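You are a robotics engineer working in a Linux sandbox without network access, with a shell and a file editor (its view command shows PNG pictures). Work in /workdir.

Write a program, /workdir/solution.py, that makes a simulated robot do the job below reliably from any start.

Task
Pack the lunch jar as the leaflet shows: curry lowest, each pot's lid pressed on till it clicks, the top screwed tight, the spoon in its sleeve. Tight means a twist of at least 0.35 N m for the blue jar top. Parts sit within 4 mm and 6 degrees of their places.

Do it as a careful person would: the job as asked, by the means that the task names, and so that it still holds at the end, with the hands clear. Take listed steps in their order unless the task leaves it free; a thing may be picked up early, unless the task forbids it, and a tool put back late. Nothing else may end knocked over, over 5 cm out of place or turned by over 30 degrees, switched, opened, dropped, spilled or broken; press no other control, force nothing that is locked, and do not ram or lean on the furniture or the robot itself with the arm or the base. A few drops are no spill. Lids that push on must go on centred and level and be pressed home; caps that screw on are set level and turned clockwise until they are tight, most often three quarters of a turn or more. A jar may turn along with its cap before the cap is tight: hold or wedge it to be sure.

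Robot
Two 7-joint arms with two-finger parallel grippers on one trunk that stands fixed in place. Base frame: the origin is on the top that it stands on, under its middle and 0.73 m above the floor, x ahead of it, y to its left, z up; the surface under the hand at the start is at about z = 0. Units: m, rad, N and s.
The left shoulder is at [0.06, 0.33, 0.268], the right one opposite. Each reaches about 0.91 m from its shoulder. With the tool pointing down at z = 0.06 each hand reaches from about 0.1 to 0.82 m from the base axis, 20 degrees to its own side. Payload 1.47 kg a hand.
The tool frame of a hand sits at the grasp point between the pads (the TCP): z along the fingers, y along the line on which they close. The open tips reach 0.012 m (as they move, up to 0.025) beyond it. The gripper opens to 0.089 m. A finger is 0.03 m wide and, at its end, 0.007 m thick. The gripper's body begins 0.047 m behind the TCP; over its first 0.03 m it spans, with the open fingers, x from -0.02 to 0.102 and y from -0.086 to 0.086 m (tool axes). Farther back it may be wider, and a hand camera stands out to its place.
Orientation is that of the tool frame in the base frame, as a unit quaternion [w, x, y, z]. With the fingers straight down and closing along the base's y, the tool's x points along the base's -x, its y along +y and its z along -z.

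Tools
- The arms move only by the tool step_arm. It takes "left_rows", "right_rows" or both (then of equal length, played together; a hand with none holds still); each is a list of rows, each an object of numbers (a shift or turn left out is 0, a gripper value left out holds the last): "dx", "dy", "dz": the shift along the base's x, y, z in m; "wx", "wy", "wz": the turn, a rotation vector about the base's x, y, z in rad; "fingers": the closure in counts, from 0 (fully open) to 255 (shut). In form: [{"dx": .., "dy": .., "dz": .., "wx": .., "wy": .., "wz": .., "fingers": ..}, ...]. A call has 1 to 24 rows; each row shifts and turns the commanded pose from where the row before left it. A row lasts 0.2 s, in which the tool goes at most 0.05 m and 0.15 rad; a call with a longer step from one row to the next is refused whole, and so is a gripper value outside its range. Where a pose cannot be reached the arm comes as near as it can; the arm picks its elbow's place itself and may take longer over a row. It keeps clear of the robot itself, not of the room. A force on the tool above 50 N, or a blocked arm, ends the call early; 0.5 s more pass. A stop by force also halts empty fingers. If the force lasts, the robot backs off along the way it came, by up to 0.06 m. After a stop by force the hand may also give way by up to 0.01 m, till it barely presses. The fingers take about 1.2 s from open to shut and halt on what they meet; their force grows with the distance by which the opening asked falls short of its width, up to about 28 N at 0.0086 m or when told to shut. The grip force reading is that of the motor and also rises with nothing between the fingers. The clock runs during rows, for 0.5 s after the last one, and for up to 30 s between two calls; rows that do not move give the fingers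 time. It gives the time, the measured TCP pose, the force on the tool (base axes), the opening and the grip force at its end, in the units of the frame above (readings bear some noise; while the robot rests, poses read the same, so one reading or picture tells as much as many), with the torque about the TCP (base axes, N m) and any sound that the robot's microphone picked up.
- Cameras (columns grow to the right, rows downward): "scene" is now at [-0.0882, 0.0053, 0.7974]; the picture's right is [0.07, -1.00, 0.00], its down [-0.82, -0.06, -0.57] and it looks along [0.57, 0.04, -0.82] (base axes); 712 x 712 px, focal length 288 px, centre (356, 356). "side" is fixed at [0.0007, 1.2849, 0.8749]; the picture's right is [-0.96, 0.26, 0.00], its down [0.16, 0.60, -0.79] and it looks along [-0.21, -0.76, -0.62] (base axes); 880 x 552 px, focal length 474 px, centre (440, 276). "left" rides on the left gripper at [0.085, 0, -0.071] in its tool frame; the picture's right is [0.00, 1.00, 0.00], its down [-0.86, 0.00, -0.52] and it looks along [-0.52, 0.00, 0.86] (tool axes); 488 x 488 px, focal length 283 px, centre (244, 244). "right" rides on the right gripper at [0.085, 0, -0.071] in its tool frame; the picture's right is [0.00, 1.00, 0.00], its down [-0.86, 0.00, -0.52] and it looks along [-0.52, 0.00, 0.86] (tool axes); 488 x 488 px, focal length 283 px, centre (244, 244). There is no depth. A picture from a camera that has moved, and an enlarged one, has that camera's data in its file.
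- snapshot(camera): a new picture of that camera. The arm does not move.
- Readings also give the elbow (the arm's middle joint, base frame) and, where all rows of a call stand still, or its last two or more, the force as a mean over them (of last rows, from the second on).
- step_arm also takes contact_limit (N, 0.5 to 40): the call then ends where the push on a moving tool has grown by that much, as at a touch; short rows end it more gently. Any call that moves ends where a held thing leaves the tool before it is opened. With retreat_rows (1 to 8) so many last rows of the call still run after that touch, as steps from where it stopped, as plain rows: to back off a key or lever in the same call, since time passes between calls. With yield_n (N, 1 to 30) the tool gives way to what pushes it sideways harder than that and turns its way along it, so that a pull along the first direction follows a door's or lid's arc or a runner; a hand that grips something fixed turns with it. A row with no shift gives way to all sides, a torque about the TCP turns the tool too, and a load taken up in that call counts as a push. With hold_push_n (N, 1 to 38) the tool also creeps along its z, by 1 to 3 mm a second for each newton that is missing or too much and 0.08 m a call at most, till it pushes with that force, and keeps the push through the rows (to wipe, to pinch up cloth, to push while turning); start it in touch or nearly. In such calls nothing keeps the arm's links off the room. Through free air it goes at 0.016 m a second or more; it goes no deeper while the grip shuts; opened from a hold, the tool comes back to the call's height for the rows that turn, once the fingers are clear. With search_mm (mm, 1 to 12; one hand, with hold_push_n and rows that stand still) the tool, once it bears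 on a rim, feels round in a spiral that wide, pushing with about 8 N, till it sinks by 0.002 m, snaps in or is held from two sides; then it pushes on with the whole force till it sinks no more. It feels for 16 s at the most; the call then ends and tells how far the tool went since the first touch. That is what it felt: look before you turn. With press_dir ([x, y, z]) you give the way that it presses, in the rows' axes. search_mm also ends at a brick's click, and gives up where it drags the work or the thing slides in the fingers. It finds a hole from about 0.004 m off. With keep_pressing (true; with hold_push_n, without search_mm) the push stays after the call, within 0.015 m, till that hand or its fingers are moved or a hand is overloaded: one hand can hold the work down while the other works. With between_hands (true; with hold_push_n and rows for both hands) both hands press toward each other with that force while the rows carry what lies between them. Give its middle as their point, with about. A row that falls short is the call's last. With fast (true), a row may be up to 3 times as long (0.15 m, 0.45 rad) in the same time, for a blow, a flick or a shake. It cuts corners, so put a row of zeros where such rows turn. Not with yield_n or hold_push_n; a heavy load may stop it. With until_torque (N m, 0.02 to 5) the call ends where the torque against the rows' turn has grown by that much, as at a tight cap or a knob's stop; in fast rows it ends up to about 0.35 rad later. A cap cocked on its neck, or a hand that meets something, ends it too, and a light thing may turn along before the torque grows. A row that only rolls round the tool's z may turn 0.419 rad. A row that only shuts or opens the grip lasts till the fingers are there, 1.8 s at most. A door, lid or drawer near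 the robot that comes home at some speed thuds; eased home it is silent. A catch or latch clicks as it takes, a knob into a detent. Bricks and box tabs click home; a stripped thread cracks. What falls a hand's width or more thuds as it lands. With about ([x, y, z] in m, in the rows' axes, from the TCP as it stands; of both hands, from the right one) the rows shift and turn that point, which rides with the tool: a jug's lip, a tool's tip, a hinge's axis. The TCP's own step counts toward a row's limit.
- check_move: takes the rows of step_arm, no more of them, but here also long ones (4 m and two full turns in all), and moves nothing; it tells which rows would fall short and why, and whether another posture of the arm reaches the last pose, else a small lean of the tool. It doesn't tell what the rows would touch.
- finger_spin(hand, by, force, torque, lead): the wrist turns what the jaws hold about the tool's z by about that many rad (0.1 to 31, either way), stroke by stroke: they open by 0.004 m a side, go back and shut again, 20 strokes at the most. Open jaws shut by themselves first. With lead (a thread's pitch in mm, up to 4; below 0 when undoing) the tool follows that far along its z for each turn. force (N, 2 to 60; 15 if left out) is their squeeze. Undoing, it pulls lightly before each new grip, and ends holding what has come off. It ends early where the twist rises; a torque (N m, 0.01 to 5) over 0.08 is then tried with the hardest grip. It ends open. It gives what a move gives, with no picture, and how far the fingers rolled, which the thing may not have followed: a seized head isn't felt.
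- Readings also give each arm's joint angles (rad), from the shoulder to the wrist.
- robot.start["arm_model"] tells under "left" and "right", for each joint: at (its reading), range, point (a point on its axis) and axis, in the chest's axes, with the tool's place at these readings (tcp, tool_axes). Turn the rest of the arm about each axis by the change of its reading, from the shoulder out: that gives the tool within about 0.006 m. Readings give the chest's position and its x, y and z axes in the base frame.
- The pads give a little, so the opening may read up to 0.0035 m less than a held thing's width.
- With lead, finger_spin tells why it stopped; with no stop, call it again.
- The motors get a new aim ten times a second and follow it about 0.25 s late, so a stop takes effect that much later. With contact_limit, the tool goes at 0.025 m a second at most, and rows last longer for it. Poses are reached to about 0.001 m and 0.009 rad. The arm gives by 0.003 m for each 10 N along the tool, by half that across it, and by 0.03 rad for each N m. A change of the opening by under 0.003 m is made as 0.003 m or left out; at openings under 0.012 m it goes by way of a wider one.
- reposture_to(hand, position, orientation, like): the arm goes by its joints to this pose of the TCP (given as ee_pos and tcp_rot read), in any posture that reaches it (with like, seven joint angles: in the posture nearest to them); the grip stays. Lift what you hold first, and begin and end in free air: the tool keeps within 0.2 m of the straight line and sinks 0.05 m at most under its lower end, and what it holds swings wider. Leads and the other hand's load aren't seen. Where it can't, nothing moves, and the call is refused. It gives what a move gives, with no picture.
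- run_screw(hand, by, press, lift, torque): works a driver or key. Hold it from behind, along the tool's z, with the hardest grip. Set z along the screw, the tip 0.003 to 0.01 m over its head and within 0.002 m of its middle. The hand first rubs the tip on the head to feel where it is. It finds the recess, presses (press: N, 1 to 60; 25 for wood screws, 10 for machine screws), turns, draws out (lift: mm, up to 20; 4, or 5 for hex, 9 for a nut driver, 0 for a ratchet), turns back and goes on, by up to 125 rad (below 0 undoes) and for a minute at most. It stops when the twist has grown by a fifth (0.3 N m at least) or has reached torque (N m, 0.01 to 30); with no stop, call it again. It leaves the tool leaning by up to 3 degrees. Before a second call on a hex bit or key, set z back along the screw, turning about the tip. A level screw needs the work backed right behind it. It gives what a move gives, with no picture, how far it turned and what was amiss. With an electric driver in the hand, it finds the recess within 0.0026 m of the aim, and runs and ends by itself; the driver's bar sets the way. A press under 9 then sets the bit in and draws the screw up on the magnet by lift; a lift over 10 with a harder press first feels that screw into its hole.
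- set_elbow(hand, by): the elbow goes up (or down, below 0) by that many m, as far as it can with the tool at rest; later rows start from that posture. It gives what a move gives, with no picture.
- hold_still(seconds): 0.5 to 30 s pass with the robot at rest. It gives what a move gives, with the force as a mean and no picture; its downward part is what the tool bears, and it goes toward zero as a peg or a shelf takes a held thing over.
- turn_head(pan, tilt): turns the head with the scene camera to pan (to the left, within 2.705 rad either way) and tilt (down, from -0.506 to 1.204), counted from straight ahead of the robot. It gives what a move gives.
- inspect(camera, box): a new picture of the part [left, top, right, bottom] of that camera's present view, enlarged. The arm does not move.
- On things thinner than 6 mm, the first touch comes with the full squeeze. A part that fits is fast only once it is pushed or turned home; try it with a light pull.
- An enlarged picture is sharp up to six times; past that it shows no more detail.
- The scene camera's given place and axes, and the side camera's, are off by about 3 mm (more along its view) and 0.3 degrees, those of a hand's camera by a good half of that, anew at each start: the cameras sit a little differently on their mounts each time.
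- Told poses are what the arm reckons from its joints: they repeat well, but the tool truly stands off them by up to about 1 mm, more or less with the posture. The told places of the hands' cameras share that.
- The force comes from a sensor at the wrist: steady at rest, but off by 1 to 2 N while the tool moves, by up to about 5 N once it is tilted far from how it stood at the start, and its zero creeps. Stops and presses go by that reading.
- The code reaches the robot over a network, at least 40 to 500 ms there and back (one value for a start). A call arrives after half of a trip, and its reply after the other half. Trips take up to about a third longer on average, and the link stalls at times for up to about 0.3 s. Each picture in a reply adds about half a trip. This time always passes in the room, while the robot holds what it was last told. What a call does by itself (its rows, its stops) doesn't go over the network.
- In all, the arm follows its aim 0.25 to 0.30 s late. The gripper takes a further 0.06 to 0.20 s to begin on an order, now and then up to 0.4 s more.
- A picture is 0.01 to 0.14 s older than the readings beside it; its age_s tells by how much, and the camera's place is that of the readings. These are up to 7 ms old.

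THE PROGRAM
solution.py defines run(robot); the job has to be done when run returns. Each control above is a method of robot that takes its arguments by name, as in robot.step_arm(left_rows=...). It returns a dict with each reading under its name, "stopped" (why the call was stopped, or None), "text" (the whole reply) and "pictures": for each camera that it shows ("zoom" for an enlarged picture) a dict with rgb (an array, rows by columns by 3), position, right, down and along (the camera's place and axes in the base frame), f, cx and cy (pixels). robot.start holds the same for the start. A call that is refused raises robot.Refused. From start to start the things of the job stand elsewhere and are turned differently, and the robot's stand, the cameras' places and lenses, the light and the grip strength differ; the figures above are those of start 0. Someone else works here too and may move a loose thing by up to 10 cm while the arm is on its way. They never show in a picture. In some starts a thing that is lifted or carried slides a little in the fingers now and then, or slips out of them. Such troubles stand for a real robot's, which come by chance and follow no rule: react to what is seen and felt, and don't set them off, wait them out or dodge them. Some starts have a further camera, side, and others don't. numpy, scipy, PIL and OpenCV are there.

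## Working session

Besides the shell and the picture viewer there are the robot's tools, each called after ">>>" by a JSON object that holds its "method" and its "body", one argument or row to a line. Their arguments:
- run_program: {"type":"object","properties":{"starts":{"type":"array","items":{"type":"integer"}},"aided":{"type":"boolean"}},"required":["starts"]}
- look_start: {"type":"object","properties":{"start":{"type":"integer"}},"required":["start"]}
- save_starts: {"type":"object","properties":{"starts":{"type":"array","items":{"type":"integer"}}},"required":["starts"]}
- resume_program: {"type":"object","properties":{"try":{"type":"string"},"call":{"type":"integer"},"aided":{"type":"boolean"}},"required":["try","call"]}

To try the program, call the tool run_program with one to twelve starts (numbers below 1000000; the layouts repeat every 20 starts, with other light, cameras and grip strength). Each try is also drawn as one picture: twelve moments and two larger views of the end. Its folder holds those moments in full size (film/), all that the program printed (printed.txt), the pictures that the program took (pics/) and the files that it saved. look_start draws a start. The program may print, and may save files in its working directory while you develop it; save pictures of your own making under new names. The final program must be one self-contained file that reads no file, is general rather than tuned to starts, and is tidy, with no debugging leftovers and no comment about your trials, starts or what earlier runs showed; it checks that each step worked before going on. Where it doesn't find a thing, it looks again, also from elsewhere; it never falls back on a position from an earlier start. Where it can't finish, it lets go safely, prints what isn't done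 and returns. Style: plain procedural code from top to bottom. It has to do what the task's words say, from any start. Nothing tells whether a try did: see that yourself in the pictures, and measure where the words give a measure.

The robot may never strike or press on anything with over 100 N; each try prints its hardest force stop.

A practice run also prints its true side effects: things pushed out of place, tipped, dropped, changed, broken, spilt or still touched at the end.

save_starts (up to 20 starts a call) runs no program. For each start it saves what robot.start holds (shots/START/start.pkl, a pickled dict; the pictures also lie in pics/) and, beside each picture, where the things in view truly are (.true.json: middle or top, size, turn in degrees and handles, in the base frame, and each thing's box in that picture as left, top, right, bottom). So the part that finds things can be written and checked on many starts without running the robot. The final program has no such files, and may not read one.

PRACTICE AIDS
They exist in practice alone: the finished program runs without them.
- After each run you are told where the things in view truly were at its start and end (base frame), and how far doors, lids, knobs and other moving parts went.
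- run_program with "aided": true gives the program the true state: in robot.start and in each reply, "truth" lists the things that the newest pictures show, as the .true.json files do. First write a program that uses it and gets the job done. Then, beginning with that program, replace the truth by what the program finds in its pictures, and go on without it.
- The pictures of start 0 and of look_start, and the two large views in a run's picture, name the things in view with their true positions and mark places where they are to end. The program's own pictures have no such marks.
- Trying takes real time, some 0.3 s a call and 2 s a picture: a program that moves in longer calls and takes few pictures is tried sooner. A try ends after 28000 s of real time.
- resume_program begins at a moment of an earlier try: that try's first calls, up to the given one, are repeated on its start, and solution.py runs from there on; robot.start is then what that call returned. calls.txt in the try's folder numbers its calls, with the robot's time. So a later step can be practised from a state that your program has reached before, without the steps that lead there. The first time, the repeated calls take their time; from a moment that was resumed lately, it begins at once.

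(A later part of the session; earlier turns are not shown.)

```bash
cd /workdir && cat src/c_move.py src/d_see.py
```

```text
# ---------------------------------------------------------------- moving

def call(robot, control, **arguments):
    """Use one of the robot's controls and keep the readings that it gives."""
    try:
        reply = getattr(robot, control)(**arguments)
    except robot.Refused as refusal:
        raise RuntimeError(f"{control} was refused: {refusal}")
    readings.update(reply)
    trace(control, arguments, reply)  #D
    return reply


def tool_pose(hand):
    w, x, y, z = readings[hand + "_tcp_rot"]
    return np.array(readings[hand + "_ee_pos"]), Rotation.from_quat([x, y, z, w]).as_matrix()


def opening_of(hand):
    return readings[hand + "_gripper_width"]


def step(robot, hand, rows, **options):
    return call(robot, "step_arm", **{hand + "_rows": rows}, **options)


def set_fingers(robot, hand, opening):
    """Open the fingers to a width; 0 shuts them with the full squeeze."""
    step(robot, hand, [{"fingers": round(255 * (1 - opening / FULL_OPENING))}])


def rows_for(shift, spin, pace):
    count = max(1, int(np.ceil(max(np.linalg.norm(shift) / pace, np.linalg.norm(spin) / 0.1))))
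    keys = ("dx", "dy", "dz", "wx", "wy", "wz")
    return [dict(zip(keys, (np.concatenate([shift, spin]) / count).tolist()))] * count


def move_by(robot, hand, shift, spin=ANY, touch=None, pace=0.02):
    """Move in a straight line; with touch (N), stop at a contact.  True if it got there."""
    rows = rows_for(shift, spin, pace)
    for first in range(0, len(rows), 24):
        options = {"contact_limit": touch} if touch else {}
        reply = step(robot, hand, rows[first:first + 24], **options)
        if any("out of reach" in key for key in reply):
            raise RuntimeError(f"the {hand} hand fell short")
        if reply["stopped"]:
            return False
    return True


def move_to(robot, hand, position, axes=None, touch=None, pace=0.02):
    here, now = tool_pose(hand)
    spin = ANY if axes is None else rotvec_of(axes @ now.T)
    return move_by(robot, hand, position - here, spin, touch, pace)


def go_to(robot, hand, position, axes=None, touch=None):
    """Move in a straight line through what should be free air."""
    if not move_to(robot, hand, position, axes, touch):
        raise RuntimeError(f"the {hand} hand was stopped: {readings['stopped']}")


def rise_to(robot, hand, z):
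    """Lift a hand to a height at least; a stop as the fingers leave what they touched is gone on from."""
    for _ in range(3):
        here = tool_pose(hand)[0]
        if here[2] > z - 0.003 or move_to(robot, hand, at_height(here, z)):
            return
    raise RuntimeError(f"the {hand} hand cannot rise: {readings['stopped']}")


def swing_to(robot, hand, position, axes, joints):
    """Go by the joints to a pose in a chosen posture."""
    x, y, z, w = Rotation.from_matrix(axes).as_quat()
    reply = call(robot, "reposture_to", hand=hand, position=position.tolist(),
                 orientation=[w, x, y, z], like=joints.tolist())
    if reply["stopped"]:
        raise RuntimeError(f"the {hand} arm was stopped: {reply['stopped']}")


def followed(hand, joints, first, last, axes):
    """The postures that the arm takes as its tool moves along a straight line."""
    way = [np.array(joints)]
    for position in np.linspace(first, last, 9)[1:]:
        way.append(converge(hand, way[-1][None], position, axes, 3)[0][0])
    return np.array(way)


def travel(robot, goal, least, back=0.0):
    """Bring a hand over a planned pose, or back from there, at the lowest clear height from least up."""
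    hand, axes = goal["hand"], goal["axes"]
    for other in HANDS:
        if other != hand:
            park(robot, other)
    here, now = tool_pose(hand)
    for z in np.arange(least, 0.42, 0.015):
        over = at_height(goal["position"], z)
        place = over - back * heading(yaw_of(axes))
        first = followed(hand, readings[hand + "_joint angles"], here, at_height(here, max(z, here[2])), now)[-1]
        last = followed(hand, followed(hand, goal["joints"], goal["position"], over, axes)[-1], over, place, axes)
        tcp, tool, _, _ = chain(hand, np.vstack([np.linspace(first, last[-1], 30), last]))
        if clearance(tcp[:, None] + goal["shape"] @ tool.transpose(0, 2, 1), obstacles()).min() > 0.018:
            break
    else:
        raise RuntimeError(f"the {hand} hand has no clear way")
    if z > here[2] + 0.003:
        go_to(robot, hand, at_height(here, z))
    swing_to(robot, hand, place, axes, last[-1])


def park(robot, hand):
    """Draw an arm up and back, out of the other's way and of the head camera's view."""
    joints = np.append(PARKED, np.clip(readings[hand + "_joint angles"][6], -2.0, 2.0))
    tcp, tool, _, _ = chain(hand, joints[None])
    if np.linalg.norm(tool_pose(hand)[0] - tcp[0]) > 0.02:
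        rise_to(robot, hand, 0.26)
        swing_to(robot, hand, tcp[0], tool[0], joints)


# ---------------------------------------------------------------- shapes
# An edge is a row of four vectors: a point, the edge's direction, the side that it shows
# from (zero: any) and the colour on its left less that on its right.

def ring(radius, z, facing, colour, count=48):
    """Edges round a circle, the inside on their left; facing 1 shows from outside, -1 from across."""
    out = np.array([heading(a) for a in np.linspace(0, 2 * np.pi, count, endpoint=False)])
    return np.stack([out * radius + UP * z, np.cross(UP, out), out * facing, np.tile(colour, (count, 1))], 1)


def line(first, last, colour, facing=(0, 0, 0), count=12):
    first, last = np.array(first), np.array(last)
    return np.array([[point, last - first, facing, colour] for point in np.linspace(first, last, count)])


def both_sides(edges):
    """Edges together with their mirror image in y."""
    return np.concatenate([edges, edges * [[1, -1, 1], [-1, 1, -1], [1, -1, 1], [1, 1, 1]]])


def round_edges(name):
    """The edges of a thing that look the same however it is turned, from the middle of its foot."""
    colour, _, kind = name.rpartition(" ")
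    hue = HUE[colour or "blue"]
    if kind == "lid":
        rings = [(LID_R, LID_HEIGHT, -1, hue), (LID_R, LID_HEIGHT, 1, BRIGHT), (RECESS_R, LID_HEIGHT, 0, -BRIGHT)]
    elif kind == "pot":
        top = POT_HEIGHT[colour]
        rings = [(POT_R, top, -1, hue), (POT_R, top, 1, BRIGHT), (POT_INNER_R, top, 0, -BRIGHT), (POT_R, 0, 1, hue)]
    elif kind == "top":
        rings = [(TOP_R, TOP_SHOULDER, -1, hue), (TOP_R, 0, 1, hue), (KNOB_R, TOP_HEIGHT, 0, BRIGHT)]
    else:
        rings = [(NECK_R, JAR_HEIGHT, -1, (BRIGHT + hue) / 1.4), (MOUTH_R, JAR_HEIGHT, 0, -BRIGHT),
                 (NECK_R, JAR_SHOULDER, 1, BRIGHT), (JAR_R, 0, 1, hue)]
    return np.concatenate([ring(*each) for each in rings])


def bar_edges():
    return both_sides(line((0.033, BAR_WIDTH / 2, LID_HEIGHT), (-0.033, BAR_WIDTH / 2, LID_HEIGHT), BRIGHT, count=20))


def sleeve_edges():
    """The sleeve's mouth and outer wall, from the middle of the jar's foot, with x toward the sleeve."""
    near, far, half, top = SLOT_R + SLOT_DEPTH / 2, SLOT_R - SLOT_DEPTH / 2, SLOT_WIDTH / 2, SLEEVE_HEIGHT
    side, outward = SLEEVE_WIDTH / 2, (1, 0, 0.2)
    return both_sides(np.concatenate([
        line((near, 0, top), (near, half, top), -BRIGHT, outward, 5),
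        line((near, half, top), (far, half, top), -BRIGHT, outward, 5),
        line((far, half, top), (far, 0, top), -BRIGHT, outward, 5),
        line((SLEEVE_R, side, top), (SLOT_R - 0.004, side, top), ANY, outward, 5),
        line((SLEEVE_R, 0, top), (SLEEVE_R, side, top), ANY, outward, 5),
        line((SLEEVE_R, side, SLEEVE_FOOT), (SLEEVE_R, side, top), ANY, outward, 10),
        line((SLEEVE_R, 0, SLEEVE_FOOT), (SLEEVE_R, side, SLEEVE_FOOT), HUE["blue"], outward, 5)]))


def spoon_edges(lowest):
    """The spoon from lowest up, from the middle of the handle's end, with x to the bowl's flat side."""
    front, half, middle = HANDLE_THICKNESS / 2, HANDLE_WIDTH / 2, SPOON_LENGTH - BOWL_LENGTH / 2
    bowl = [[(BOWL_RIM, BOWL_WIDTH / 2 * np.sin(a), middle - BOWL_LENGTH / 2 * np.cos(a)),
             (0, BOWL_WIDTH * np.cos(a), BOWL_LENGTH * np.sin(a)), ANY, ANY] for a in np.linspace(0.6, 2.2, 16)]
    handle = line((front, half, lowest), (front, half, SPOON_LENGTH - BOWL_LENGTH), ANY, count=16)
    return both_sides(np.concatenate([bowl, handle, line((front, 0, lowest), (front, half, lowest), ANY, count=6)]))


def board_edges():
    x, y = np.array(BOARD_SIZE) / 2
    corners = [(x, -y, BOARD_TOP), (x, y, BOARD_TOP), (-x, y, BOARD_TOP), (-x, -y, BOARD_TOP)]
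    return np.concatenate([line(corners[k - 1], corners[k], HUE["wood"], count=30) for k in range(4)])


# ---------------------------------------------------------------- pictures

def project(view, points):
    offset = points - view["position"]
    depth = np.maximum(offset @ view["along"], 1e-3)
    return np.stack([view["cx"] + view["f"] * (offset @ view["right"]) / depth,
                     view["cy"] + view["f"] * (offset @ view["down"]) / depth], -1)


def sample(image, pixels):
    """An image's values at rows of pixel places; zero outside it."""
    return cv2.remap(image, (pixels - 0.5).astype(np.float32), None, cv2.INTER_LINEAR)


def prepare(picture, blur=0.8):
    """A picture with its colour gradients, evened out in contrast, and a plane that marks what is in view."""
    view = {key: np.array(picture[key], float) for key in ("position", "right", "down", "along", "f", "cx", "cy")}
    view["rgb"] = np.asarray(picture["rgb"])[..., :3].astype(np.float32)
    level = np.log(cv2.GaussianBlur(view["rgb"], (0, 0), blur) + 25)
    du, dv = cv2.Sobel(level, cv2.CV_32F, 1, 0) / 8, cv2.Sobel(level, cv2.CV_32F, 0, 1) / 8
    energy = cv2.GaussianBlur((du * du + dv * dv).sum(2), (0, 0), 3 * blur) + (0.03 / blur) ** 2
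    view["du"], view["dv"] = du / np.sqrt(energy)[..., None], dv / np.sqrt(energy)[..., None]
    view["seen"] = np.ones_like(energy)
    return view


def hide(view, points):
    """Mark what lies behind the hull of some points as out of view."""
    hull = cv2.convexHull(project(view, points).astype(np.int32))
    cv2.fillConvexPoly(view["seen"], hull, 0)
    cv2.polylines(view["seen"], [hull], True, 0, 7)


def edge_score(views, edges, positions, axes):
    """How well a shape's edges lie on those of the pictures, for each of many poses."""
    points, tangents, facing = (edges[:, k] @ np.swapaxes(axes, -1, -2) for k in range(3))
    points = points + positions[:, None]
    found, counted = 0.0, 0.1 * len(edges)
    for view in views:
        pixels = project(view, points)
        way = project(view, points + 1e-4 * tangents) - pixels
        way /= np.linalg.norm(way, axis=-1, keepdims=True) + 1e-12
        du, dv = sample(view["du"], pixels), sample(view["dv"], pixels)
        across, along = du * way[..., 1:] - dv * way[..., :1], du * way[..., :1] + dv * way[..., 1:]
        strength = (0.5 * np.linalg.norm(across, axis=-1) + 0.5 * (across * edges[:, 3]).sum(-1)
                    - 0.5 * np.linalg.norm(along, axis=-1))
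        weight = sample(view["seen"], pixels) * (((view["position"] - points) * facing).sum(-1) >= 0)
        found, counted = found + (weight * strength).sum(1), counted + weight.sum(1)
    return found / counted


def search(views, edges, pose, moves, count):
    """The best pose on a grid of up to count steps of each move (a shift and a turn, six numbers)."""
    steps = np.stack(np.meshgrid(*[np.arange(-count, count + 1)] * len(moves)), -1).reshape(-1, len(moves))
    changes = steps @ np.array(moves)
    positions, axes = pose["position"] + changes[:, :3], turn(changes[:, 3:]) @ pose["axes"]
    scores = edge_score(views, edges, positions, axes) - 1e-6 * np.abs(steps).sum(1)
    best = int(np.argmax(scores))
    return {"position": positions[best], "axes": axes[best], "score": float(scores[best])}


def refine(views, edges, pose, moves):
    """Climb to the nearest best pose in ever smaller steps."""
    for scale in (1, 0.5, 0.25, 0.1):
        for _ in range(12):
            before, pose = pose, search(views, edges, pose, scale * np.array(moves), 1)
            if np.array_equal(before["position"], pose["position"]) and np.allclose(before["axes"], pose["axes"]):
                break
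    return pose


def colour_mask(view, colour):
    hue, saturation, value = np.moveaxis(cv2.cvtColor(view["rgb"] / 255, cv2.COLOR_RGB2HSV), -1, 0)
    middle, spread, least, most = COLOUR_RANGE[colour]
    inside = (np.abs((hue - middle + 180) % 360 - 180) < spread) & (saturation > least) & (saturation <= most)
    return (inside & (value > 0.08)).astype(np.float32) * view["seen"]


def level_grid(low, high, z, spacing):
    x, y = np.meshgrid(np.arange(low[0], high[0], spacing), np.arange(low[1], high[1], spacing))
    return np.stack([x, y, np.full_like(x, z)], -1)


def find_board(view):
    """The board as the rectangle round the largest patch of wood on the table."""
    grid = level_grid(*TABLE, BOARD_TOP, 0.003)
    wood = (sample(colour_mask(view, "wood"), project(view, grid)) > 0.5).astype(np.uint8)
    wood = cv2.morphologyEx(wood, cv2.MORPH_OPEN, np.ones((3, 3), np.uint8))
    count, labels, stats, _ = cv2.connectedComponentsWithStats(cv2.dilate(wood, np.ones((7, 7), np.uint8)))
    if count < 2:
        return None
    patch = grid[(labels == 1 + np.argmax(stats[1:, cv2.CC_STAT_AREA])) & (wood > 0)]
    middle, _, degrees = cv2.minAreaRect(patch[:, :2].astype(np.float32))
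    pose = {"position": at_height(middle, 0.0), "axes": turn(UP * np.radians((degrees + 45) % 90 - 45))}
    pose = search([view], board_edges(), pose, [0.003 * X, 0.004 * Y, 0.015 * YAW], 9)
    return refine([view], board_edges(), pose, [0.002 * X, 0.002 * Y, 0.01 * YAW])


def find_round(view, name, z, taken):
    """The best place on the table for a round thing with its foot at z, away from the taken places."""
    colour, _, kind = name.rpartition(" ")
    radius, height = {"lid": (0.041, LID_HEIGHT), "pot": (POT_R - 0.002, POT_HEIGHT.get(colour)),
                      "top": (0.043, TOP_DISC), "jar": (JAR_R, JAR_HEIGHT / 2)}[kind]
    places = level_grid(TABLE[0], (world["board"]["back"], TABLE[1][1]), z, 0.003)
    mask = cv2.blur(colour_mask(view, colour or "blue"), (3, 3))
    match = sum(sample(mask, project(view, places + point)) for point in ring(radius, height, 0, ANY, 16)[:, 0]) / 16
    for place in taken:
        match[np.linalg.norm(places[..., :2] - place[:2], axis=-1) < 0.06] = 0
    likely = np.argsort(-match.ravel())[:np.clip((match > 0.2).sum(), 2500, 25000)]
    places, match = places.reshape(-1, 3)[likely], match.ravel()[likely]
    scores = edge_score([view], round_edges(name), places, np.eye(3)) * np.minimum(1, match / 0.2)
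    found = []
    for _ in range(3):
        pose = {"position": places[np.argmax(scores)], "axes": np.eye(3)}
        scores[np.linalg.norm(places - pose["position"], axis=1) < 0.03] = -1
        found.append(fit_round([view], name, pose, 0.003, lean=kind == "lid"))
    return max(found, key=lambda pose: pose["score"])


def fit_round(views, name, guess, reach, lean=False, depth=False):
    """Fit a round thing within reach of a guess; with lean its tilt is free, with depth its distance."""
    edges = round_edges(name)
    starts = [guess]
    if lean:
        starts += [{**guess, "axes": turn(0.22 * heading(a))} for a in np.arange(6) * np.pi / 3]
    pose = max((search(views, edges, start, [0.0015 * X, 0.0015 * Y], round(reach / 0.0015)) for start in starts),
               key=lambda pose: pose["score"])
    moves = [0.001 * X, 0.001 * Y]
    if depth:
        sight = pose["position"] - views[0]["position"]
        moves.append(0.002 * np.append(sight / np.linalg.norm(sight), ANY))
    if lean:
        moves += [0.04 * ROLL, 0.04 * PITCH]
    pose = refine(views, edges, pose, moves)
    if name.endswith("lid"):
        spin = np.append(ANY, pose["axes"][:, 2])
        pose = search(views, bar_edges(), pose, [0.03 * spin], 53)
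        bar = refine(views, bar_edges(), pose, [0.015 * spin])
        pose = refine(views, np.concatenate([edges, bar_edges()]), bar, moves[:2] + [0.01 * spin])
        pose["score"] = min(pose["score"], bar["score"])
    return pose
```

```bash
cd /workdir && cat src/e_look.py
```

```text
# ---------------------------------------------------------------- looking

def enlarged(robot, camera, view, points):
    """A new picture of the part of a camera's view that holds some points."""
    pixels = project(view, points)
    size = view["rgb"].shape[1::-1]
    box = [*np.clip(pixels.min(0) - 8, 0, size), *np.clip(pixels.max(0) + 8, 0, size)]
    return call(robot, "inspect", camera=camera, box=[int(edge) for edge in box])["pictures"]["zoom"]


def hand_view(hand, picture, blur=0.8):
    """A hand camera's picture, with the camera where it truly sits and the fingers marked."""
    position, axes = tool_pose(hand)
    view = prepare(picture, blur)
    view["position"] = view["position"] - axes @ arms[hand]["lens error"]
    half = opening_of(hand) / 2
    for side in (1, -1):
        for part in (FINGER[:4], FINGER[2:]):
            hide(view, position + np.array([(x * width, side * (half + y), z) for width, y, z in part
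                                            for x in (1, -1)]) @ axes.T)
    return view


def look(robot, hand):
    return hand_view(hand, call(robot, "snapshot", camera=hand)["pictures"][hand])


def hide_load(view):
    if held:
        position, axes = tool_pose(held["hand"])
        hide(view, position + load_points() @ axes.T)
    return view


def uppermost(name):
    """What shows of a pot or the jar from above: its lid or top, the pot that sticks out, or itself."""
    covers = ("top", "red lid") if name == "jar" else (name.replace("pot", "lid"),)
    return next((cover for cover in covers if base_of(cover) == name), name)


def shift_stack(name, shift):
    """Note that a thing has moved, and with it all of the stack that it is part of."""
    for other, thing in world.items():
        if base_of(other) == base_of(name):
            thing["position"] = thing["position"] + shift


def note_place(name, pose):
    """Note where a thing was seen; far from its last place, it has taken its stack along."""
    known = world.setdefault(name, dict(pose))
    if apart(pose["position"], known["position"]) > 0.005:
        shift_stack(name, at_height(pose["position"] - known["position"], 0.0))
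    known["position"] = pose["position"]
    if name.endswith("lid"):
        known["axes"] = pose["axes"] if tilt_of(pose["axes"]) > 0.06 else turn(UP * yaw_of(pose["axes"]))


def measure(view, name, reach=0.015, least=0.5):
    """Measure a round thing that should be within reach of where it was last seen."""
    known = world[name]
    free = name.endswith("lid")
    pose = fit_round([view], name, {"position": known["position"], "axes": np.eye(3)}, reach, free, free)
    dbg("measure", name, fmt(pose), "moved", ((pose["position"] - known["position"]) * 1000).round(1), truth_of(name, pose))  #D
    if pose["score"] < least:
        raise RuntimeError(f"the {name} is not where it was")
    note_place(name, pose)
    return dict(known)


def measure_load(view):
    """Measure how a held lid or top sits in the fingers.  Gives the view with what that hides marked."""
    position, axes = tool_pose(held["hand"])
    edges = round_edges(held["name"])
    if held["name"].endswith("lid"):
        edges = np.concatenate([edges, bar_edges()])
    x, y, z = (np.append(axis, ANY) for axis in axes.T)
    pitch, roll = np.append(ANY, axes[:, 1]), np.append(ANY, axes[:, 0])
    pose = {"position": position + axes @ held["position"], "axes": axes @ held["axes"]}
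    pose = search([view], edges, pose, [0.0012 * x, 0.001 * z, 0.035 * pitch], 7)
    pose = refine([view], edges, pose, [0.001 * x, 0.001 * y, 0.001 * z, 0.02 * pitch, 0.01 * roll])
    dbg("load", held["name"], "%.2f" % pose["score"], ((pose["position"] - position) @ axes * 1000).round(1), "tilt", np.degrees((axes.T @ pose["axes"])[:2, 2]).round(1), "w", opening_of(held["hand"]), truth_of(held["name"], pose))  #D
    if pose["score"] < 0.4:
        raise RuntimeError(f"the {held['name']} does not sit right in the fingers")
    held.update(position=(pose["position"] - position) @ axes, axes=axes.T @ pose["axes"])
    return hide_load(view)


def go_to_lookout(robot, hand, side, yaw):
    """Hold a hand's camera high over one end of the board, or over its middle."""
    place = world["board"]["position"] + [0.0, 0.2 * side, 0.33] - 0.035 * heading(yaw)
    options = [(hand, place + [x, 0.0, 0.0], pointing_down(yaw), 50 * x) for x in (0.0, 0.03, 0.06)]
    travel(robot, choose(options, opening_of(hand), None, "over the board"), place[2])


def find_things(view, names, missing):
    """Note where the missing ones among some things are.  Gives those that the picture does not show."""
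    for name in missing:
        taken = [world[other]["position"] for other in names if other not in missing]
        pose = find_round(view, name, world[name]["position"][2] if name in resting_on else BOARD_TOP, taken)
        dbg("found", name, fmt(pose), truth_of(name, pose))  #D
        if pose["score"] > 0.45:
            note_place(name, pose)
            missing = [other for other in missing if other != name]
    return missing


def survey(robot):
    """Find the board and each thing or stack on it: with the head camera, then with those of the hands."""
    for hand in HANDS:
        if hand == held.get("hand"):
            go_to_lookout(robot, hand, SIDE[hand], 0.0)
        else:
            park(robot, hand)
    call(robot, "turn_head", pan=0.0, tilt=1.1)
    whole = prepare(call(robot, "snapshot", camera="scene")["pictures"]["scene"])
    corners = np.array([(x, y, 0.0) for x, _ in TABLE for _, y in TABLE])
    view = hide_load(prepare(enlarged(robot, "scene", whole, corners), 1.0))
    if "board" not in world:
        board = find_board(view)
        if board is None or board["score"] < 0.3:
            raise RuntimeError("the board is not to be seen")
        world["board"] = {**board, "back": board["position"][0] + BOARD_SIZE[0] / 2 + 0.03}
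        world["spoon"] = {"position": board["position"] + board["axes"] @ STAND_ON_BOARD,
                          "axes": board["axes"] @ turn(-UP * np.pi / 2)}
    showing = [uppermost(name) for name in ROUND_THINGS if name not in resting_on and not is_held(name)]
    names = [name for name in ROUND_THINGS if name in showing]
    missing = find_things(view, names, names)
    for side, yaw in ((1, 0.0), (-1, 0.0), (0, 0.0), (1, 2.5), (-1, -2.5)):
        if missing:
            hand = held.get("hand") or ("left" if side > 0 else "right")
            go_to_lookout(robot, hand, side, yaw)
            missing = find_things(hide_load(look(robot, hand)), names, missing)
    if missing:
        raise RuntimeError("not to be seen: " + ", ".join(missing))


def views_round_jar(robot, hand):
    """Three views of the jar from all sides, each with the tool's axes."""
    over = world["jar"]["position"] + UP * (JAR_HEIGHT + 0.1)
    goal = choose([(hand, over, pointing_down(yaw), 0) for yaw in YAWS], 0.034, None, "over the jar")
    set_fingers(robot, hand, 0.034)
    views = []
    for roll in (-2.1, 0.0, 2.1):
        travel(robot, rolled(goal, roll), over[2])
        views.append({**look(robot, hand), "tool": tool_pose(hand)[1]})
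    return views


def find_sleeve(views):
    """Note which way the jar's sleeve points."""
    pose = search(views, sleeve_edges(), world["jar"], [0.015 * YAW], 210)
    dbg("sleeve", fmt(pose), truth_of("jar", pose))  #D
    if pose["score"] < 0.3:
        raise RuntimeError("the jar's sleeve is not to be seen")
    world["jar"]["axes"] = pose["axes"]


def calibrate(robot, hand):
    """Find how a hand's camera sits on its mount: the jar must be at one place in views from all sides."""
    views = views_round_jar(robot, hand)
    poses = [fit_round([view], "jar", world["jar"], 0.018, depth=True) for view in views]
    terms = np.vstack([np.hstack([np.eye(3)[:, :2], view["tool"]]) for view in views])
    places = np.concatenate([pose["position"] - UP * BOARD_TOP for pose in poses])
    solved = np.linalg.lstsq(terms, places, rcond=None)[0]
    dbg("calibrate", hand, (solved * 1000).round(1), "res %.2f" % (1000 * np.abs(terms @ solved - places).max()))  #D
    if min(pose["score"] for pose in poses) < 0.5 or np.abs(terms @ solved - places).max() > 0.0015:
        raise RuntimeError("the jar is not where it was")
    note_place("jar", {"position": at_height(solved, BOARD_TOP)})
    find_sleeve([{**view, "position": view["position"] - view["tool"] @ solved[2:]} for view in views])
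    arms[hand].update({"lens error": solved[2:], "calibrated": True})
```

```bash
cd /workdir && cat src/f_act.py src/g_run.py src/z_debug.py
```

```text
# ---------------------------------------------------------------- handling

def weight_on(robot, hand):
    """The downward pull on a hand at rest, from the sensor's own zero."""
    return -call(robot, "hold_still", seconds=0.5)[hand + "_mean force"][2]


def lift_by(robot, hand, height):
    rise_to(robot, hand, tool_pose(hand)[0][2] + height)


def facing(down, toward):
    """Tool axes with the fingers along one direction and the camera's side nearest to another."""
    x = toward - down * (toward @ down)
    x /= np.linalg.norm(x)
    return np.column_stack([x, np.cross(down, x), down])


def lid_grip(lid, axes, depth):
    """Where the TCP goes for the fingertips to be a depth into a lid's recess."""
    lean = np.abs(lid["axes"][:, 2] @ axes)
    tips = lid["position"] + lid["axes"][:, 2] * (LID_HEIGHT - depth + 0.015 * lean[0] + 0.017 * lean[1])
    return tips - axes[:, 2] * TIP_REACH


def lid_options(name, depth, leans):
    """Tool poses astride a lid's bar: square to the lid or, at a cost, leaning clear of an arm's stand."""
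    lid = world[name]
    normal, bar = lid["axes"][:, 2], lid["axes"][:, 0]
    shoulder = min((arms[hand]["point"][0] for hand in HANDS), key=lambda point: apart(point, lid["position"]))
    away = at_height(lid["position"] - shoulder, 0.0) / apart(shoulder, lid["position"])
    options = []
    for upright in [normal] + [turn(np.cross(UP, away) * lean) @ UP for lean in leans]:
        for sense in (1, -1):
            axes = facing(-upright, sense * bar)
            lean = np.abs(normal @ axes)
            options += [(hand, lid_grip(lid, axes, depth), axes, 25 * lean[0] + 40 * lean[1]) for hand in HANDS]
    return options


def hover_over_lid(robot, name, depth, leans, purpose):
    """Hold open fingers over a lid's bar and measure the lid.  Gives the hand."""
    for _ in range(3):
        goal = choose(lid_options(name, depth, leans), LID_OPENING, name, purpose)
        hand, before = goal["hand"], world[name]["axes"]
        travel(robot, goal, goal["position"][2] + 0.09)
        set_fingers(robot, hand, LID_OPENING)
        axes = measure(look(robot, hand), name)["axes"]
        if abs(axes[:, 0] @ before[:, 0]) > 0.97 and axes[:, 2] @ before[:, 2] > 0.99:
            return hand
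    raise RuntimeError(f"the {name} keeps changing")


def straddle_bar(robot, hand, name, depth):
    """Bring hovering fingers down on both sides of a lid's bar, with one more look on the way."""
    axes = tool_pose(hand)[1]
    for height in (0.035, 0.0):
        bar = world[name]["axes"][:, 0]
        axes = facing(axes[:, 2], bar * np.sign(bar @ axes[:, 0]))
        position = lid_grip(world[name], axes, depth)
        if height:
            go_to(robot, hand, position - axes[:, 2] * height, axes, touch=6)
            measure(look(robot, hand), name, 0.004)
    move_to(robot, hand, position, axes, touch=3, pace=0.003)
    if np.linalg.norm(tool_pose(hand)[0] - position) > 0.004:
        raise RuntimeError(f"the fingers met something at the {name}")


def grip(robot, hand, name, width):
    """Shut the fingers on a thing and note how it sits in them."""
    set_fingers(robot, hand, 0.0)
    if abs(opening_of(hand) - width) > 0.004:
        set_fingers(robot, hand, min(FULL_OPENING, max(width, opening_of(hand)) + 0.01))
        raise RuntimeError(f"the fingers did not close on the {name}")
    position, axes = tool_pose(hand)
    held.update(hand=hand, name=name, width=opening_of(hand),
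                position=(world[name]["position"] - position) @ axes, axes=axes.T @ world[name]["axes"])


def release(robot, opening):
    """Open the fingers and note where what they held now stands."""
    hand, name = held["hand"], held["name"]
    position, axes = tool_pose(hand)
    shift_stack(name, position + axes @ held["position"] - world[name]["position"])
    world[name]["axes"] = axes @ held["axes"]
    held.clear()
    set_fingers(robot, hand, opening)


def holding_pose(position, yaw):
    """The tool pose that puts the load level at a place."""
    axes = turn(UP * yaw) @ held["axes"].T
    return position - axes @ held["position"], axes


def plan_placing(target, position, yaws, purpose):
    """The plan that sets the load at a place, turned by one of the yaws (each with its cost), and that yaw."""
    options = [(held["hand"], *holding_pose(position, yaw), cost) for yaw, cost in yaws]
    goal = choose(options, held["width"], target, purpose)
    return goal, yaw_of(goal["axes"] @ held["axes"])


def bring_over(robot, target, seat, entry, yaws):
    """Hold a round load level just over a round target.

    Seat and entry are the heights of the load's foot over the target's foot when it is home and when it
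    first comes level with the target's rim.  Gives the yaw that the load is held at.
    """
    hand, cover = held["hand"], uppermost(target)
    goal, yaw = plan_placing(target, world[target]["position"] + UP * seat, yaws, f"to place the {held['name']}")
    travel(robot, goal, goal["position"][2] + entry - seat + 0.045, back=0.05)
    measure(measure_load(look(robot, hand)), cover, least=0.45)
    position, axes = holding_pose(world[target]["position"] + UP * (entry + 0.012), yaw)
    go_to(robot, hand, at_height(position, tool_pose(hand)[0][2]), axes)
    for _ in range(4):
        go_to(robot, hand, position, axes, touch=6)
        view = measure_load(look(robot, hand))
        if cover != target:
            hide(view, world[cover]["position"] + outline(cover)[:16])
        measure(view, target, 0.004, least=0.25)
        position, axes = holding_pose(world[target]["position"] + UP * (entry + 0.012), yaw)
        if apart(position, tool_pose(hand)[0]) < 0.002 and axes[:, 2] @ tool_pose(hand)[1][:, 2] > np.cos(0.03):
            return yaw
    raise RuntimeError(f"the {held['name']} does not stay put in the fingers")


def lower_load(robot, position, yaw, touch, pace):
    """Lower the load toward a place till it touches.  Gives how far its foot is still over that place."""
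    hand = held["hand"]
    goal, axes = holding_pose(position, yaw)
    move_to(robot, hand, goal, axes, touch, pace)
    if opening_of(hand) < held["width"] - 0.004:
        raise RuntimeError(f"the {held['name']} slipped from the fingers")
    return tool_pose(hand)[0][2] - goal[2]


# ---------------------------------------------------------------- the steps of the job

def take_lid(robot, colour):
    """Lift a lid by its bar; the weight tells whether its pot comes with it."""
    lid, pot = colour + " lid", colour + " pot"
    depth, leans = (0.0075, (0.0, 0.09)) if lid in fastened else (0.009, (0.0, 0.09, 0.18, 0.26))
    hand = hover_over_lid(robot, lid, depth, leans, f"to lift the {pot if lid in fastened else lid}")
    straddle_bar(robot, hand, lid, depth)
    empty = weight_on(robot, hand)
    grip(robot, hand, lid, BAR_WIDTH)
    go_to(robot, hand, tool_pose(hand)[0] + UP * 0.03)
    weight = weight_on(robot, hand) - empty
    dbg("weight", round(weight, 2))  #D
    if weight > 1.1:
        resting_on[lid] = pot
        fastened.add(lid)
    else:
        resting_on.pop(lid, None)
        fastened.discard(lid)
    measure_load(look(robot, hand))


def set_lid(robot, colour):
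    """Take a lid by its bar and let it settle into its pot."""
    lid, pot = colour + " lid", colour + " pot"
    if not held:
        take_lid(robot, colour)
    if lid in fastened:
        return
    hand = held["hand"]
    yaw = bring_over(robot, pot, lid_seat(colour), POT_HEIGHT[colour], [(yaw, 0) for yaw in YAWS])
    seat = world[pot]["position"] + UP * lid_seat(colour)
    short = lower_load(robot, seat, yaw, 2, 0.0015)
    dbg("lid short", round(short, 4))  #D
    if short > 0.013:
        raise RuntimeError(f"the {lid} met something over its pot")
    release(robot, LID_OPENING)
    world[lid] = {"position": seat + UP * 0.001, "axes": turn(UP * yaw)}
    resting_on[lid] = pot
    lift_by(robot, hand, 0.04)


def press_lid(robot, colour):
    """See that a lid lies level in its pot, and press it home with both fingertips till it clicks."""
    lid, pot = colour + " lid", colour + " pot"
    hand = hover_over_lid(robot, lid, RECESS_DEPTH, (), f"to press the {lid}")
    if tilt_of(world[lid]["axes"]) > 0.08 or world[lid]["position"][2] > BOARD_TOP + lid_seat(colour) + 0.005:
        del resting_on[lid]
        raise RuntimeError(f"the {lid} lies askew on the {pot}")
    straddle_bar(robot, hand, lid, RECESS_DEPTH)
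    for force in (20, 28):
        if "snap" in step(robot, hand, [{}] * 8, hold_push_n=force, yield_n=1)["text"]:
            fastened.add(lid)
            break
    lift_by(robot, hand, 0.04)
    if lid not in fastened:
        del resting_on[lid]
        raise RuntimeError(f"the {lid} did not click")


def stow_pot(robot, colour):
    """Carry a closed pot by its lid's bar and stand it in the jar, the bar in line with the sleeve."""
    lid, pot = colour + " lid", colour + " pot"
    if not held:
        take_lid(robot, colour)
    if lid not in fastened:
        raise RuntimeError(f"the {lid} came off its pot")
    hand, sleeve = held["hand"], yaw_of(world["jar"]["axes"])
    seat = JAR_FLOOR + sum(POT_HEIGHT[each] + FLANGE for each in ORDER[:ORDER.index(colour)]) + lid_seat(colour)
    yaws = [(sleeve, 0), (sleeve + np.pi, 0)] + [(yaw, 12) for yaw in YAWS]
    yaw = bring_over(robot, "jar", seat, JAR_HEIGHT + lid_seat(colour), yaws)
    home = world["jar"]["position"] + UP * seat
    lowest = home + UP * max(-0.002, BOARD_TOP + JAR_HEIGHT - DEEPEST_IN_JAR - holding_pose(home, yaw)[0][2])
    if lower_load(robot, lowest + UP * 0.009, yaw, 4, 0.004) > 0.003:
        raise RuntimeError(f"the {pot} caught in the jar")
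    short = lower_load(robot, lowest, yaw, 2, 0.001)
    dbg("pot short", round(short, 4), tool_pose(hand)[0])  #D
    release(robot, 0.019)
    shift_stack(lid, UP * (home[2] - world[lid]["position"][2]))
    resting_on[pot] = "jar"
    rise_to(robot, hand, BOARD_TOP + JAR_HEIGHT + 0.07)
    try: measure(look(robot, hand), lid, 0.003)  #D
    except RuntimeError: pass  #D


def reach_top(robot, purpose, roll=None):
    """Bring open fingers down round the top's knob, looking twice on the way.  Gives the hand."""
    reach = UP * (TOP_DISC + TIP_REACH + 0.0005)
    options = [(hand, world["top"]["position"] + reach, pointing_down(yaw), 0) for hand in HANDS for yaw in YAWS]
    goal = choose(options, KNOB_OPENING, "top", purpose)
    goal = goal if roll is None else rolled(goal, roll)
    hand = goal["hand"]
    travel(robot, goal, goal["position"][2] + 0.09)
    set_fingers(robot, hand, KNOB_OPENING)
    position = measure(look(robot, hand), "top")["position"] + reach
    go_to(robot, hand, position + UP * 0.035, goal["axes"], touch=6)
    position = measure(look(robot, hand), "top", 0.004)["position"] + reach
    move_to(robot, hand, position, goal["axes"], touch=4, pace=0.004)
    if np.linalg.norm(tool_pose(hand)[0] - position) > 0.004:
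        raise RuntimeError("the fingers met something at the top")
    return hand


def set_top(robot):
    """Take the top by its knob and stand it level on the jar's neck."""
    if not held:
        hand = reach_top(robot, "to lift the top")
        grip(robot, hand, "top", 2 * KNOB_R)
        go_to(robot, hand, tool_pose(hand)[0] + UP * 0.03)
        measure_load(look(robot, hand))
    hand, stack = held["hand"], JAR_FLOOR + sum(POT_HEIGHT.values()) + 3 * FLANGE
    yaw = bring_over(robot, "jar", TOP_START, stack, [(yaw, 0) for yaw in YAWS])
    home = world["jar"]["position"] + UP * TOP_START
    if lower_load(robot, home + UP * 0.008, yaw, 4, 0.004) > 0.003:
        raise RuntimeError("the top caught on the pots")
    short = lower_load(robot, home - UP * 0.003, yaw, 2.5, 0.001) - 0.003
    dbg("top short", round(short, 4), tool_pose(hand)[0])  #D
    if short > 0.0025:
        raise RuntimeError("the top caught on the jar's rim")
    release(robot, KNOB_OPENING)
    world["top"] = {"position": home, "axes": np.eye(3)}
    resting_on["top"] = "jar"
    lift_by(robot, hand, 0.04)


def screw_top(robot):
    """Turn the top clockwise, stroke by stroke, till the wrist reads a tight twist."""
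    hand = reach_top(robot, "to turn the top", roll=2.2)
    axis, axes = tool_pose(hand)
    for _ in range(8):
        free = readings[hand + "_torque"][2]
        set_fingers(robot, hand, 0.0)
        if abs(opening_of(hand) - 2 * KNOB_R) > 0.004:
            set_fingers(robot, hand, KNOB_OPENING)
            raise RuntimeError("the fingers did not close on the top's knob")
        first = yaw_of(tool_pose(hand)[1])
        step(robot, hand, [{"wz": -0.15}] * 24, hold_push_n=6, until_torque=0.2)
        twist = readings[hand + "_torque"][2] - free
        dbg("stroke", tool_pose(hand)[0], round(twist, 2), readings[hand + "_wrist_force"], round(np.degrees(first - yaw_of(tool_pose(hand)[1]))) % 360)  #D
        for _ in range(5):
            if not 0.2 < twist < TIGHTENING:
                break
            more = min(0.2, (TIGHTENING + 0.05 - twist) / 1.5)
            step(robot, hand, [{"wz": -more / 3}] * 3 + [{}] * 2, hold_push_n=12)
            twist = readings[hand + "_torque"][2] - free
            dbg("twist", tool_pose(hand)[0], round(twist, 2), readings[hand + "_wrist_force"], round(np.degrees(first - yaw_of(tool_pose(hand)[1]))) % 360)  #D
        z = tool_pose(hand)[0][2]
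        turned = (first - yaw_of(tool_pose(hand)[1]) + 0.3) % (2 * np.pi) - 0.3
        set_fingers(robot, hand, KNOB_OPENING)
        if twist >= TIGHTENING:
            break
        move_to(robot, hand, at_height(axis, z))
        step(robot, hand, [{"wz": turned / 12}] * 12)
        move_to(robot, hand, at_height(axis, z), axes)
    rise_to(robot, hand, z + 0.05)
    world["top"]["position"] = world["top"]["position"] + UP * (z - axis[2])
    if twist < TIGHTENING:
        raise RuntimeError("the top did not get tight")
    fastened.add("top")
    find_sleeve(views_round_jar(robot, hand))


def measure_held_spoon(robot):
    """Measure how the spoon hangs in the fingers.  Gives an enlarged view with the spoon marked."""
    hand = held["hand"]
    position, axes = tool_pose(hand)
    around = np.array([(x, y, z) for x in (-0.03, 0.02) for y in (-0.025, 0.025) for z in (-0.005, 0.18)])
    view = hand_view(hand, enlarged(robot, hand, look(robot, hand), position + around @ axes.T), 1.0)
    x, y, z = (np.append(axis, ANY) for axis in axes.T)
    pose = {"position": position + axes @ held["position"], "axes": axes @ held["axes"]}
    swings = [np.append(np.cross(axis, pose["position"] - position), axis) for axis in axes.T[:2]]
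    pose = search([view], spoon_edges(0.0), pose, [0.0007 * y, 0.006 * swings[0], 0.008 * swings[1], 0.0012 * z], 4)
    pose = refine([view], spoon_edges(0.0), pose, [0.0005 * x, 0.0005 * y, 0.0005 * z, *(0.004 * np.array(swings))])
    dbg("load spoon", "%.2f" % pose["score"], ((pose["position"] - position) @ axes * 1000).round(1), "tilt", np.degrees((axes.T @ pose["axes"])[:2, 2]).round(1), "w", opening_of(hand), truth_of("spoon", pose))  #D
    if pose["score"] < 0.3:
        raise RuntimeError("the spoon does not sit right in the fingers")
    held.update(position=(pose["position"] - position) @ axes, axes=axes.T @ pose["axes"])
    hide(view, pose["position"] + spoon_edges(0.0)[:, 0] @ pose["axes"].T)
    return view


def take_spoon(robot):
    """Draw the spoon from its stand by the edges of its bowl."""
    grasp = np.array([0.011, 0.0, SPOON_LENGTH - 0.016])
    spoon = world["spoon"]
    options = [(hand, spoon["position"] + spoon["axes"] @ grasp, spoon["axes"] @ FLIP, 0) for hand in HANDS]
    goal = choose(options, 0.056, "spoon", "to lift the spoon")
    hand = goal["hand"]
    travel(robot, goal, goal["position"][2] + 0.065)
    set_fingers(robot, hand, 0.056)
    for height in (0.035, 0.0):
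        view = look(robot, hand)
        spoon = search([view], spoon_edges(STAND_HEIGHT), spoon, [0.001 * X, 0.001 * Y], 15)
        spoon = refine([view], spoon_edges(STAND_HEIGHT), spoon, [0.001 * X, 0.001 * Y])
        dbg("spoon", fmt(spoon), truth_of("spoon", spoon))  #D
        if spoon["score"] < 0.3:
            raise RuntimeError("the spoon is not in its stand")
        go_to(robot, hand, spoon["position"] + spoon["axes"] @ grasp + UP * height, spoon["axes"] @ FLIP, touch=4)
    world["spoon"] = spoon
    grip(robot, hand, "spoon", BOWL_WIDTH)
    go_to(robot, hand, tool_pose(hand)[0] + UP * (STAND_HEIGHT + 0.015), touch=8)
    measure_held_spoon(robot)


def sheathe_spoon(robot):
    """Lower the spoon's handle into the sleeve, the dome of its bowl toward the jar."""
    if not held:
        take_spoon(robot)
    hand, jar = held["hand"], world["jar"]
    home = jar["position"] + jar["axes"] @ [SLOT_R, 0, SLEEVE_FLOOR]
    goal, yaw = plan_placing("jar", home, [(yaw_of(jar["axes"]), 0)], "to place the spoon")
    travel(robot, goal, goal["position"][2] + SLEEVE_HEIGHT)
    for _ in range(6):
        mouth = jar["position"] + jar["axes"] @ [SLOT_R, 0, SLEEVE_HEIGHT]
        go_to(robot, hand, *holding_pose(mouth + UP * 0.012, yaw), touch=3)
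        view = measure_held_spoon(robot)
        jar = search([view], sleeve_edges(), jar, [0.0005 * X, 0.0005 * Y], 12)
        jar = refine([view], sleeve_edges(), jar, [0.0005 * X, 0.0005 * Y])
        dbg("sleeve", fmt(jar), truth_of("jar", jar))  #D
        mouth = jar["position"] + jar["axes"] @ [SLOT_R, 0, SLEEVE_HEIGHT]
        if apart(holding_pose(mouth, yaw)[0], tool_pose(hand)[0]) > 0.002:
            continue
        move_to(robot, hand, *holding_pose(mouth + UP * 0.003, yaw), touch=2, pace=0.003)
        dbg("off", ((tool_pose(hand)[0] - holding_pose(mouth, yaw)[0]) @ jar["axes"] * 1000).round(1))  #D
        if lower_load(robot, mouth - UP * 0.008, yaw, 1.5, 0.001) < 0.003:
            break
    else:
        raise RuntimeError("the spoon does not go into the sleeve")
    short = lower_load(robot, at_height(mouth, home[2] + 0.001), yaw, 3, 0.003)
    dbg("spoon short", round(short, 4), tool_pose(hand)[0])  #D
    release(robot, 0.05)
    resting_on["spoon"] = "jar"
    rise_to(robot, hand, 0.22)


# ---------------------------------------------------------------- the job

def still_to_do():
    """The steps that are left, in their order: each one's words, its function and what that takes."""
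    steps = [(f"set up the {hand} hand's camera", calibrate, hand)
             for hand in reversed(HANDS) if not arms[hand]["calibrated"]]
    for colour in ORDER:
        lid, pot = colour + " lid", colour + " pot"
        if lid not in resting_on:
            steps.append((f"set the {lid} on its pot", set_lid, colour))
        if lid not in fastened:
            steps.append((f"press the {lid} home", press_lid, colour))
        if pot not in resting_on:
            steps.append((f"stand the {pot} in the jar", stow_pot, colour))
    if "top" not in resting_on:
        steps.append(("set the top on the jar", set_top))
    if "top" not in fastened:
        steps.append(("screw the top tight", screw_top))
    if "spoon" not in resting_on:
        steps.append(("put the spoon in its sleeve", sheathe_spoon))
    return steps


def back_off(robot):
    """After a trouble, note whether the load is gone, and lift the hands clear."""
    if held and opening_of(held["hand"]) < held["width"] - 0.004:
        name = held["name"]
        shift = tool_pose(held["hand"])[0] - world[name]["position"]
        shift_stack(name, at_height(shift, BOARD_TOP - world[base_of(name)]["position"][2]))
        held.clear()
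    for hand in HANDS:
        rise_to(robot, hand, 0.22)


def run(robot):
    readings.update(robot.start)
    load_arms(robot.start)
    begin(robot)  #D
    for _ in range(TRIES):
        try:
            back_off(robot)
            survey(robot)
            while still_to_do():
                _, action, *arguments = still_to_do()[0]
                action(robot, *arguments)
            break
        except RuntimeError as trouble:
            print(f"Trouble: {trouble}"[:120])
            dbg("TROUBLE", trouble)  #D
    try:
        for hand in HANDS:
            park(robot, hand)
    except RuntimeError as trouble:
        print(f"Trouble: {trouble}")
    for words, *_ in still_to_do():
        print("Not done:", words)


TRUTH = {}
TNAME = {'yellow lid':'yellow pot lid','green lid':'green pot lid','red lid':'red pot lid','yellow pot':'yellow curry pot','green pot':'green rice pot','red pot':'red relish pot','jar':'lunch jar','top':'blue jar top','spoon':'lunch spoon'}
NCALL = [0]
LOG = []
def begin(robot):
    np.set_printoptions(precision=4, suppress=True, linewidth=200)
def dbg(*a):
    line = ' '.join(str(x) for x in ('%d %.0fs' % (NCALL[0], readings.get('time_s', 0)),) + a)
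    with open('log.txt', 'a') as f: f.write(line + '\n')
def fmt(p):
    return '%s yaw %.1f tilt %.1f score %.2f%s' % (p['position'].round(4), np.degrees(yaw_of(p['axes'])), np.degrees(tilt_of(p['axes'])), p.get('score', 0), ' bar %.2f' % p['bar'] if 'bar' in p else '')
def truth_of(name, p):
    t = TRUTH.get(TNAME[name])
    if not t: return ''
    half = {'lid': .007, 'top': .0265, 'spoon': .064, 'jar': .052}.get(name.split()[-1]) or POT_HEIGHT[name.split()[0]] / 2
    c = p['position'] + p['axes'][:, 2] * half
    if name == 'jar': c = c + 0.007 * heading(np.radians(t['yaw']))
    if name == 'spoon': c = c - 0.001 * p['axes'][:, 0]
    return '| err %s true yaw %d tilt %d' % (((c - t['centre']) * 1000).round(1), t['yaw'], t['tilt'])
def trace(control, arguments, reply):
    NCALL[0] += 1
    if reply.get('pictures'):
        TRUTH.clear()
        for t in reply.get('truth') or []:
            if 'size' in t: TRUTH[t['name']] = t
        import pickle
        with open('pics.pkl', 'ab') as f:
            pickle.dump(dict(n=NCALL[0], readings={k: v for k, v in readings.items() if k not in ('pictures', 'arm_model')}, world={k: dict(v) for k, v in world.items()},
                             arms={h: dict(lens=arms[h]['lens error']) for h in HANDS}, held=dict(held), resting_on=dict(resting_on), fastened=set(fastened), camera=arguments.get('camera'), pic=list(reply['pictures'].values())[0]), f)
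    extra = [l for l in reply['text'].split('\n') if l.startswith(('heard', 'stopped'))]
    if extra:
        h = 'left' if 'left_rows' in arguments or arguments.get('hand') == 'left' else 'right'
        dbg('  ', control, [e[:80] for e in extra], reply[h + '_ee_pos'], reply[h + '_wrist_force'], reply[h + '_gripper_width'])
```

```bash
cd /workdir; ls runs | tail -30; cat rp.py
```

```text
015_start104
015_start105
015_start106
015_start107
015_start108
015_start111
015_start112
015_start113
016_start114
016_start115
016_start116
016_start117
016_start118
016_start119
016_start129
016_start130
017_start0
017_start102
017_start112
017_start9
018_start0
018_start102
018_start112
018_start9
019_start5
020_start5
021_start0
021_start102
021_start112
021_start114
"""replay helpers"""
import pickle, numpy as np, time, sys, cv2, glob, json
from PIL import Image
src=''.join(open('/workdir/src/'+f).read() for f in ('a_head.py','b_arm.py','c_move.py','d_see.py','e_look.py','f_act.py','g_run.py','z_debug.py'))
exec(src)
np.set_printoptions(precision=4,suppress=True,linewidth=170)
def dbg(*a): print(*a)
def recs(run):
    out=[]
    with open('/workdir/runs/%s/pics.pkl'%run,'rb') as f:
        while True:
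            try: out.append(pickle.load(f))
            except EOFError: return out
def restore(r):
    readings.clear(); readings.update(r['readings']); world.clear(); world.update({k:dict(v) for k,v in r['world'].items()})
    if not arms: load_arms(pickle.load(open('/workdir/shots/0/start.pkl','rb')))
    for h in HANDS:
        arms[h]['lens error']=r['arms'][h]['lens']
    held.clear(); held.update(r.get('held',{})); resting_on.clear(); resting_on.update(r.get('resting_on',{})); fastened.clear(); fastened.update(r.get('fastened',()))
    TRUTH.clear()
    for t in r['readings'].get('truth') or []:
        if 'size' in t: TRUTH[t['name']]=t
    return hand_view(r['camera'],r['pic'],0.8 if r['pic']['f']<330 else 1.0) if r['camera']!='scene' else prepare(r['pic'],1.0)
def draw(view,items,zoom=3,pad=25,size=None,shade=True):
    P=[]
    for edges,pose in items:
        pts=edges[:,0]@pose['axes'].T+pose['position']; sh=((view['position']-pts)*(edges[:,2]@pose['axes'].T)).sum(-1)>=0
        P.append(project(view,pts[sh]))
    P=np.concatenate(P); c=(P.min(0)+P.max(0))/2; h=(P.max(0)-P.min(0)).max()/2+pad
    size=size or int(2*h*zoom); z=size/(2*h)
    M=np.array([[z,0,-(c[0]-h)*z+0.5*z-0.5],[0,z,-(c[1]-h)*z+0.5*z-0.5]])
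    rgb=view['rgb'].copy()
    if shade: rgb[view['seen']<0.5]=rgb[view['seen']<0.5]*0.75+[0,40,40]
    im=cv2.warpAffine(rgb.clip(0,255).astype('u1'),M,(size,size),flags=cv2.INTER_CUBIC)
    for p in P:
        q=((p-c+h)*z-0.5)*16; cv2.circle(im,(int(q[0]),int(q[1])),22,(255,0,255),-1,cv2.LINE_AA,4)
    return im
def sheet(fn,ims,cols=4):
    sz=ims[0].shape[0]; sw=ims[0].shape[1]; rows=(len(ims)+cols-1)//cols; W=Image.new('RGB',(cols*sw,rows*sz))
    for k,i in enumerate(ims): W.paste(Image.fromarray(i),((k%cols)*sw,(k//cols)*sz))
    W.save(fn)
```

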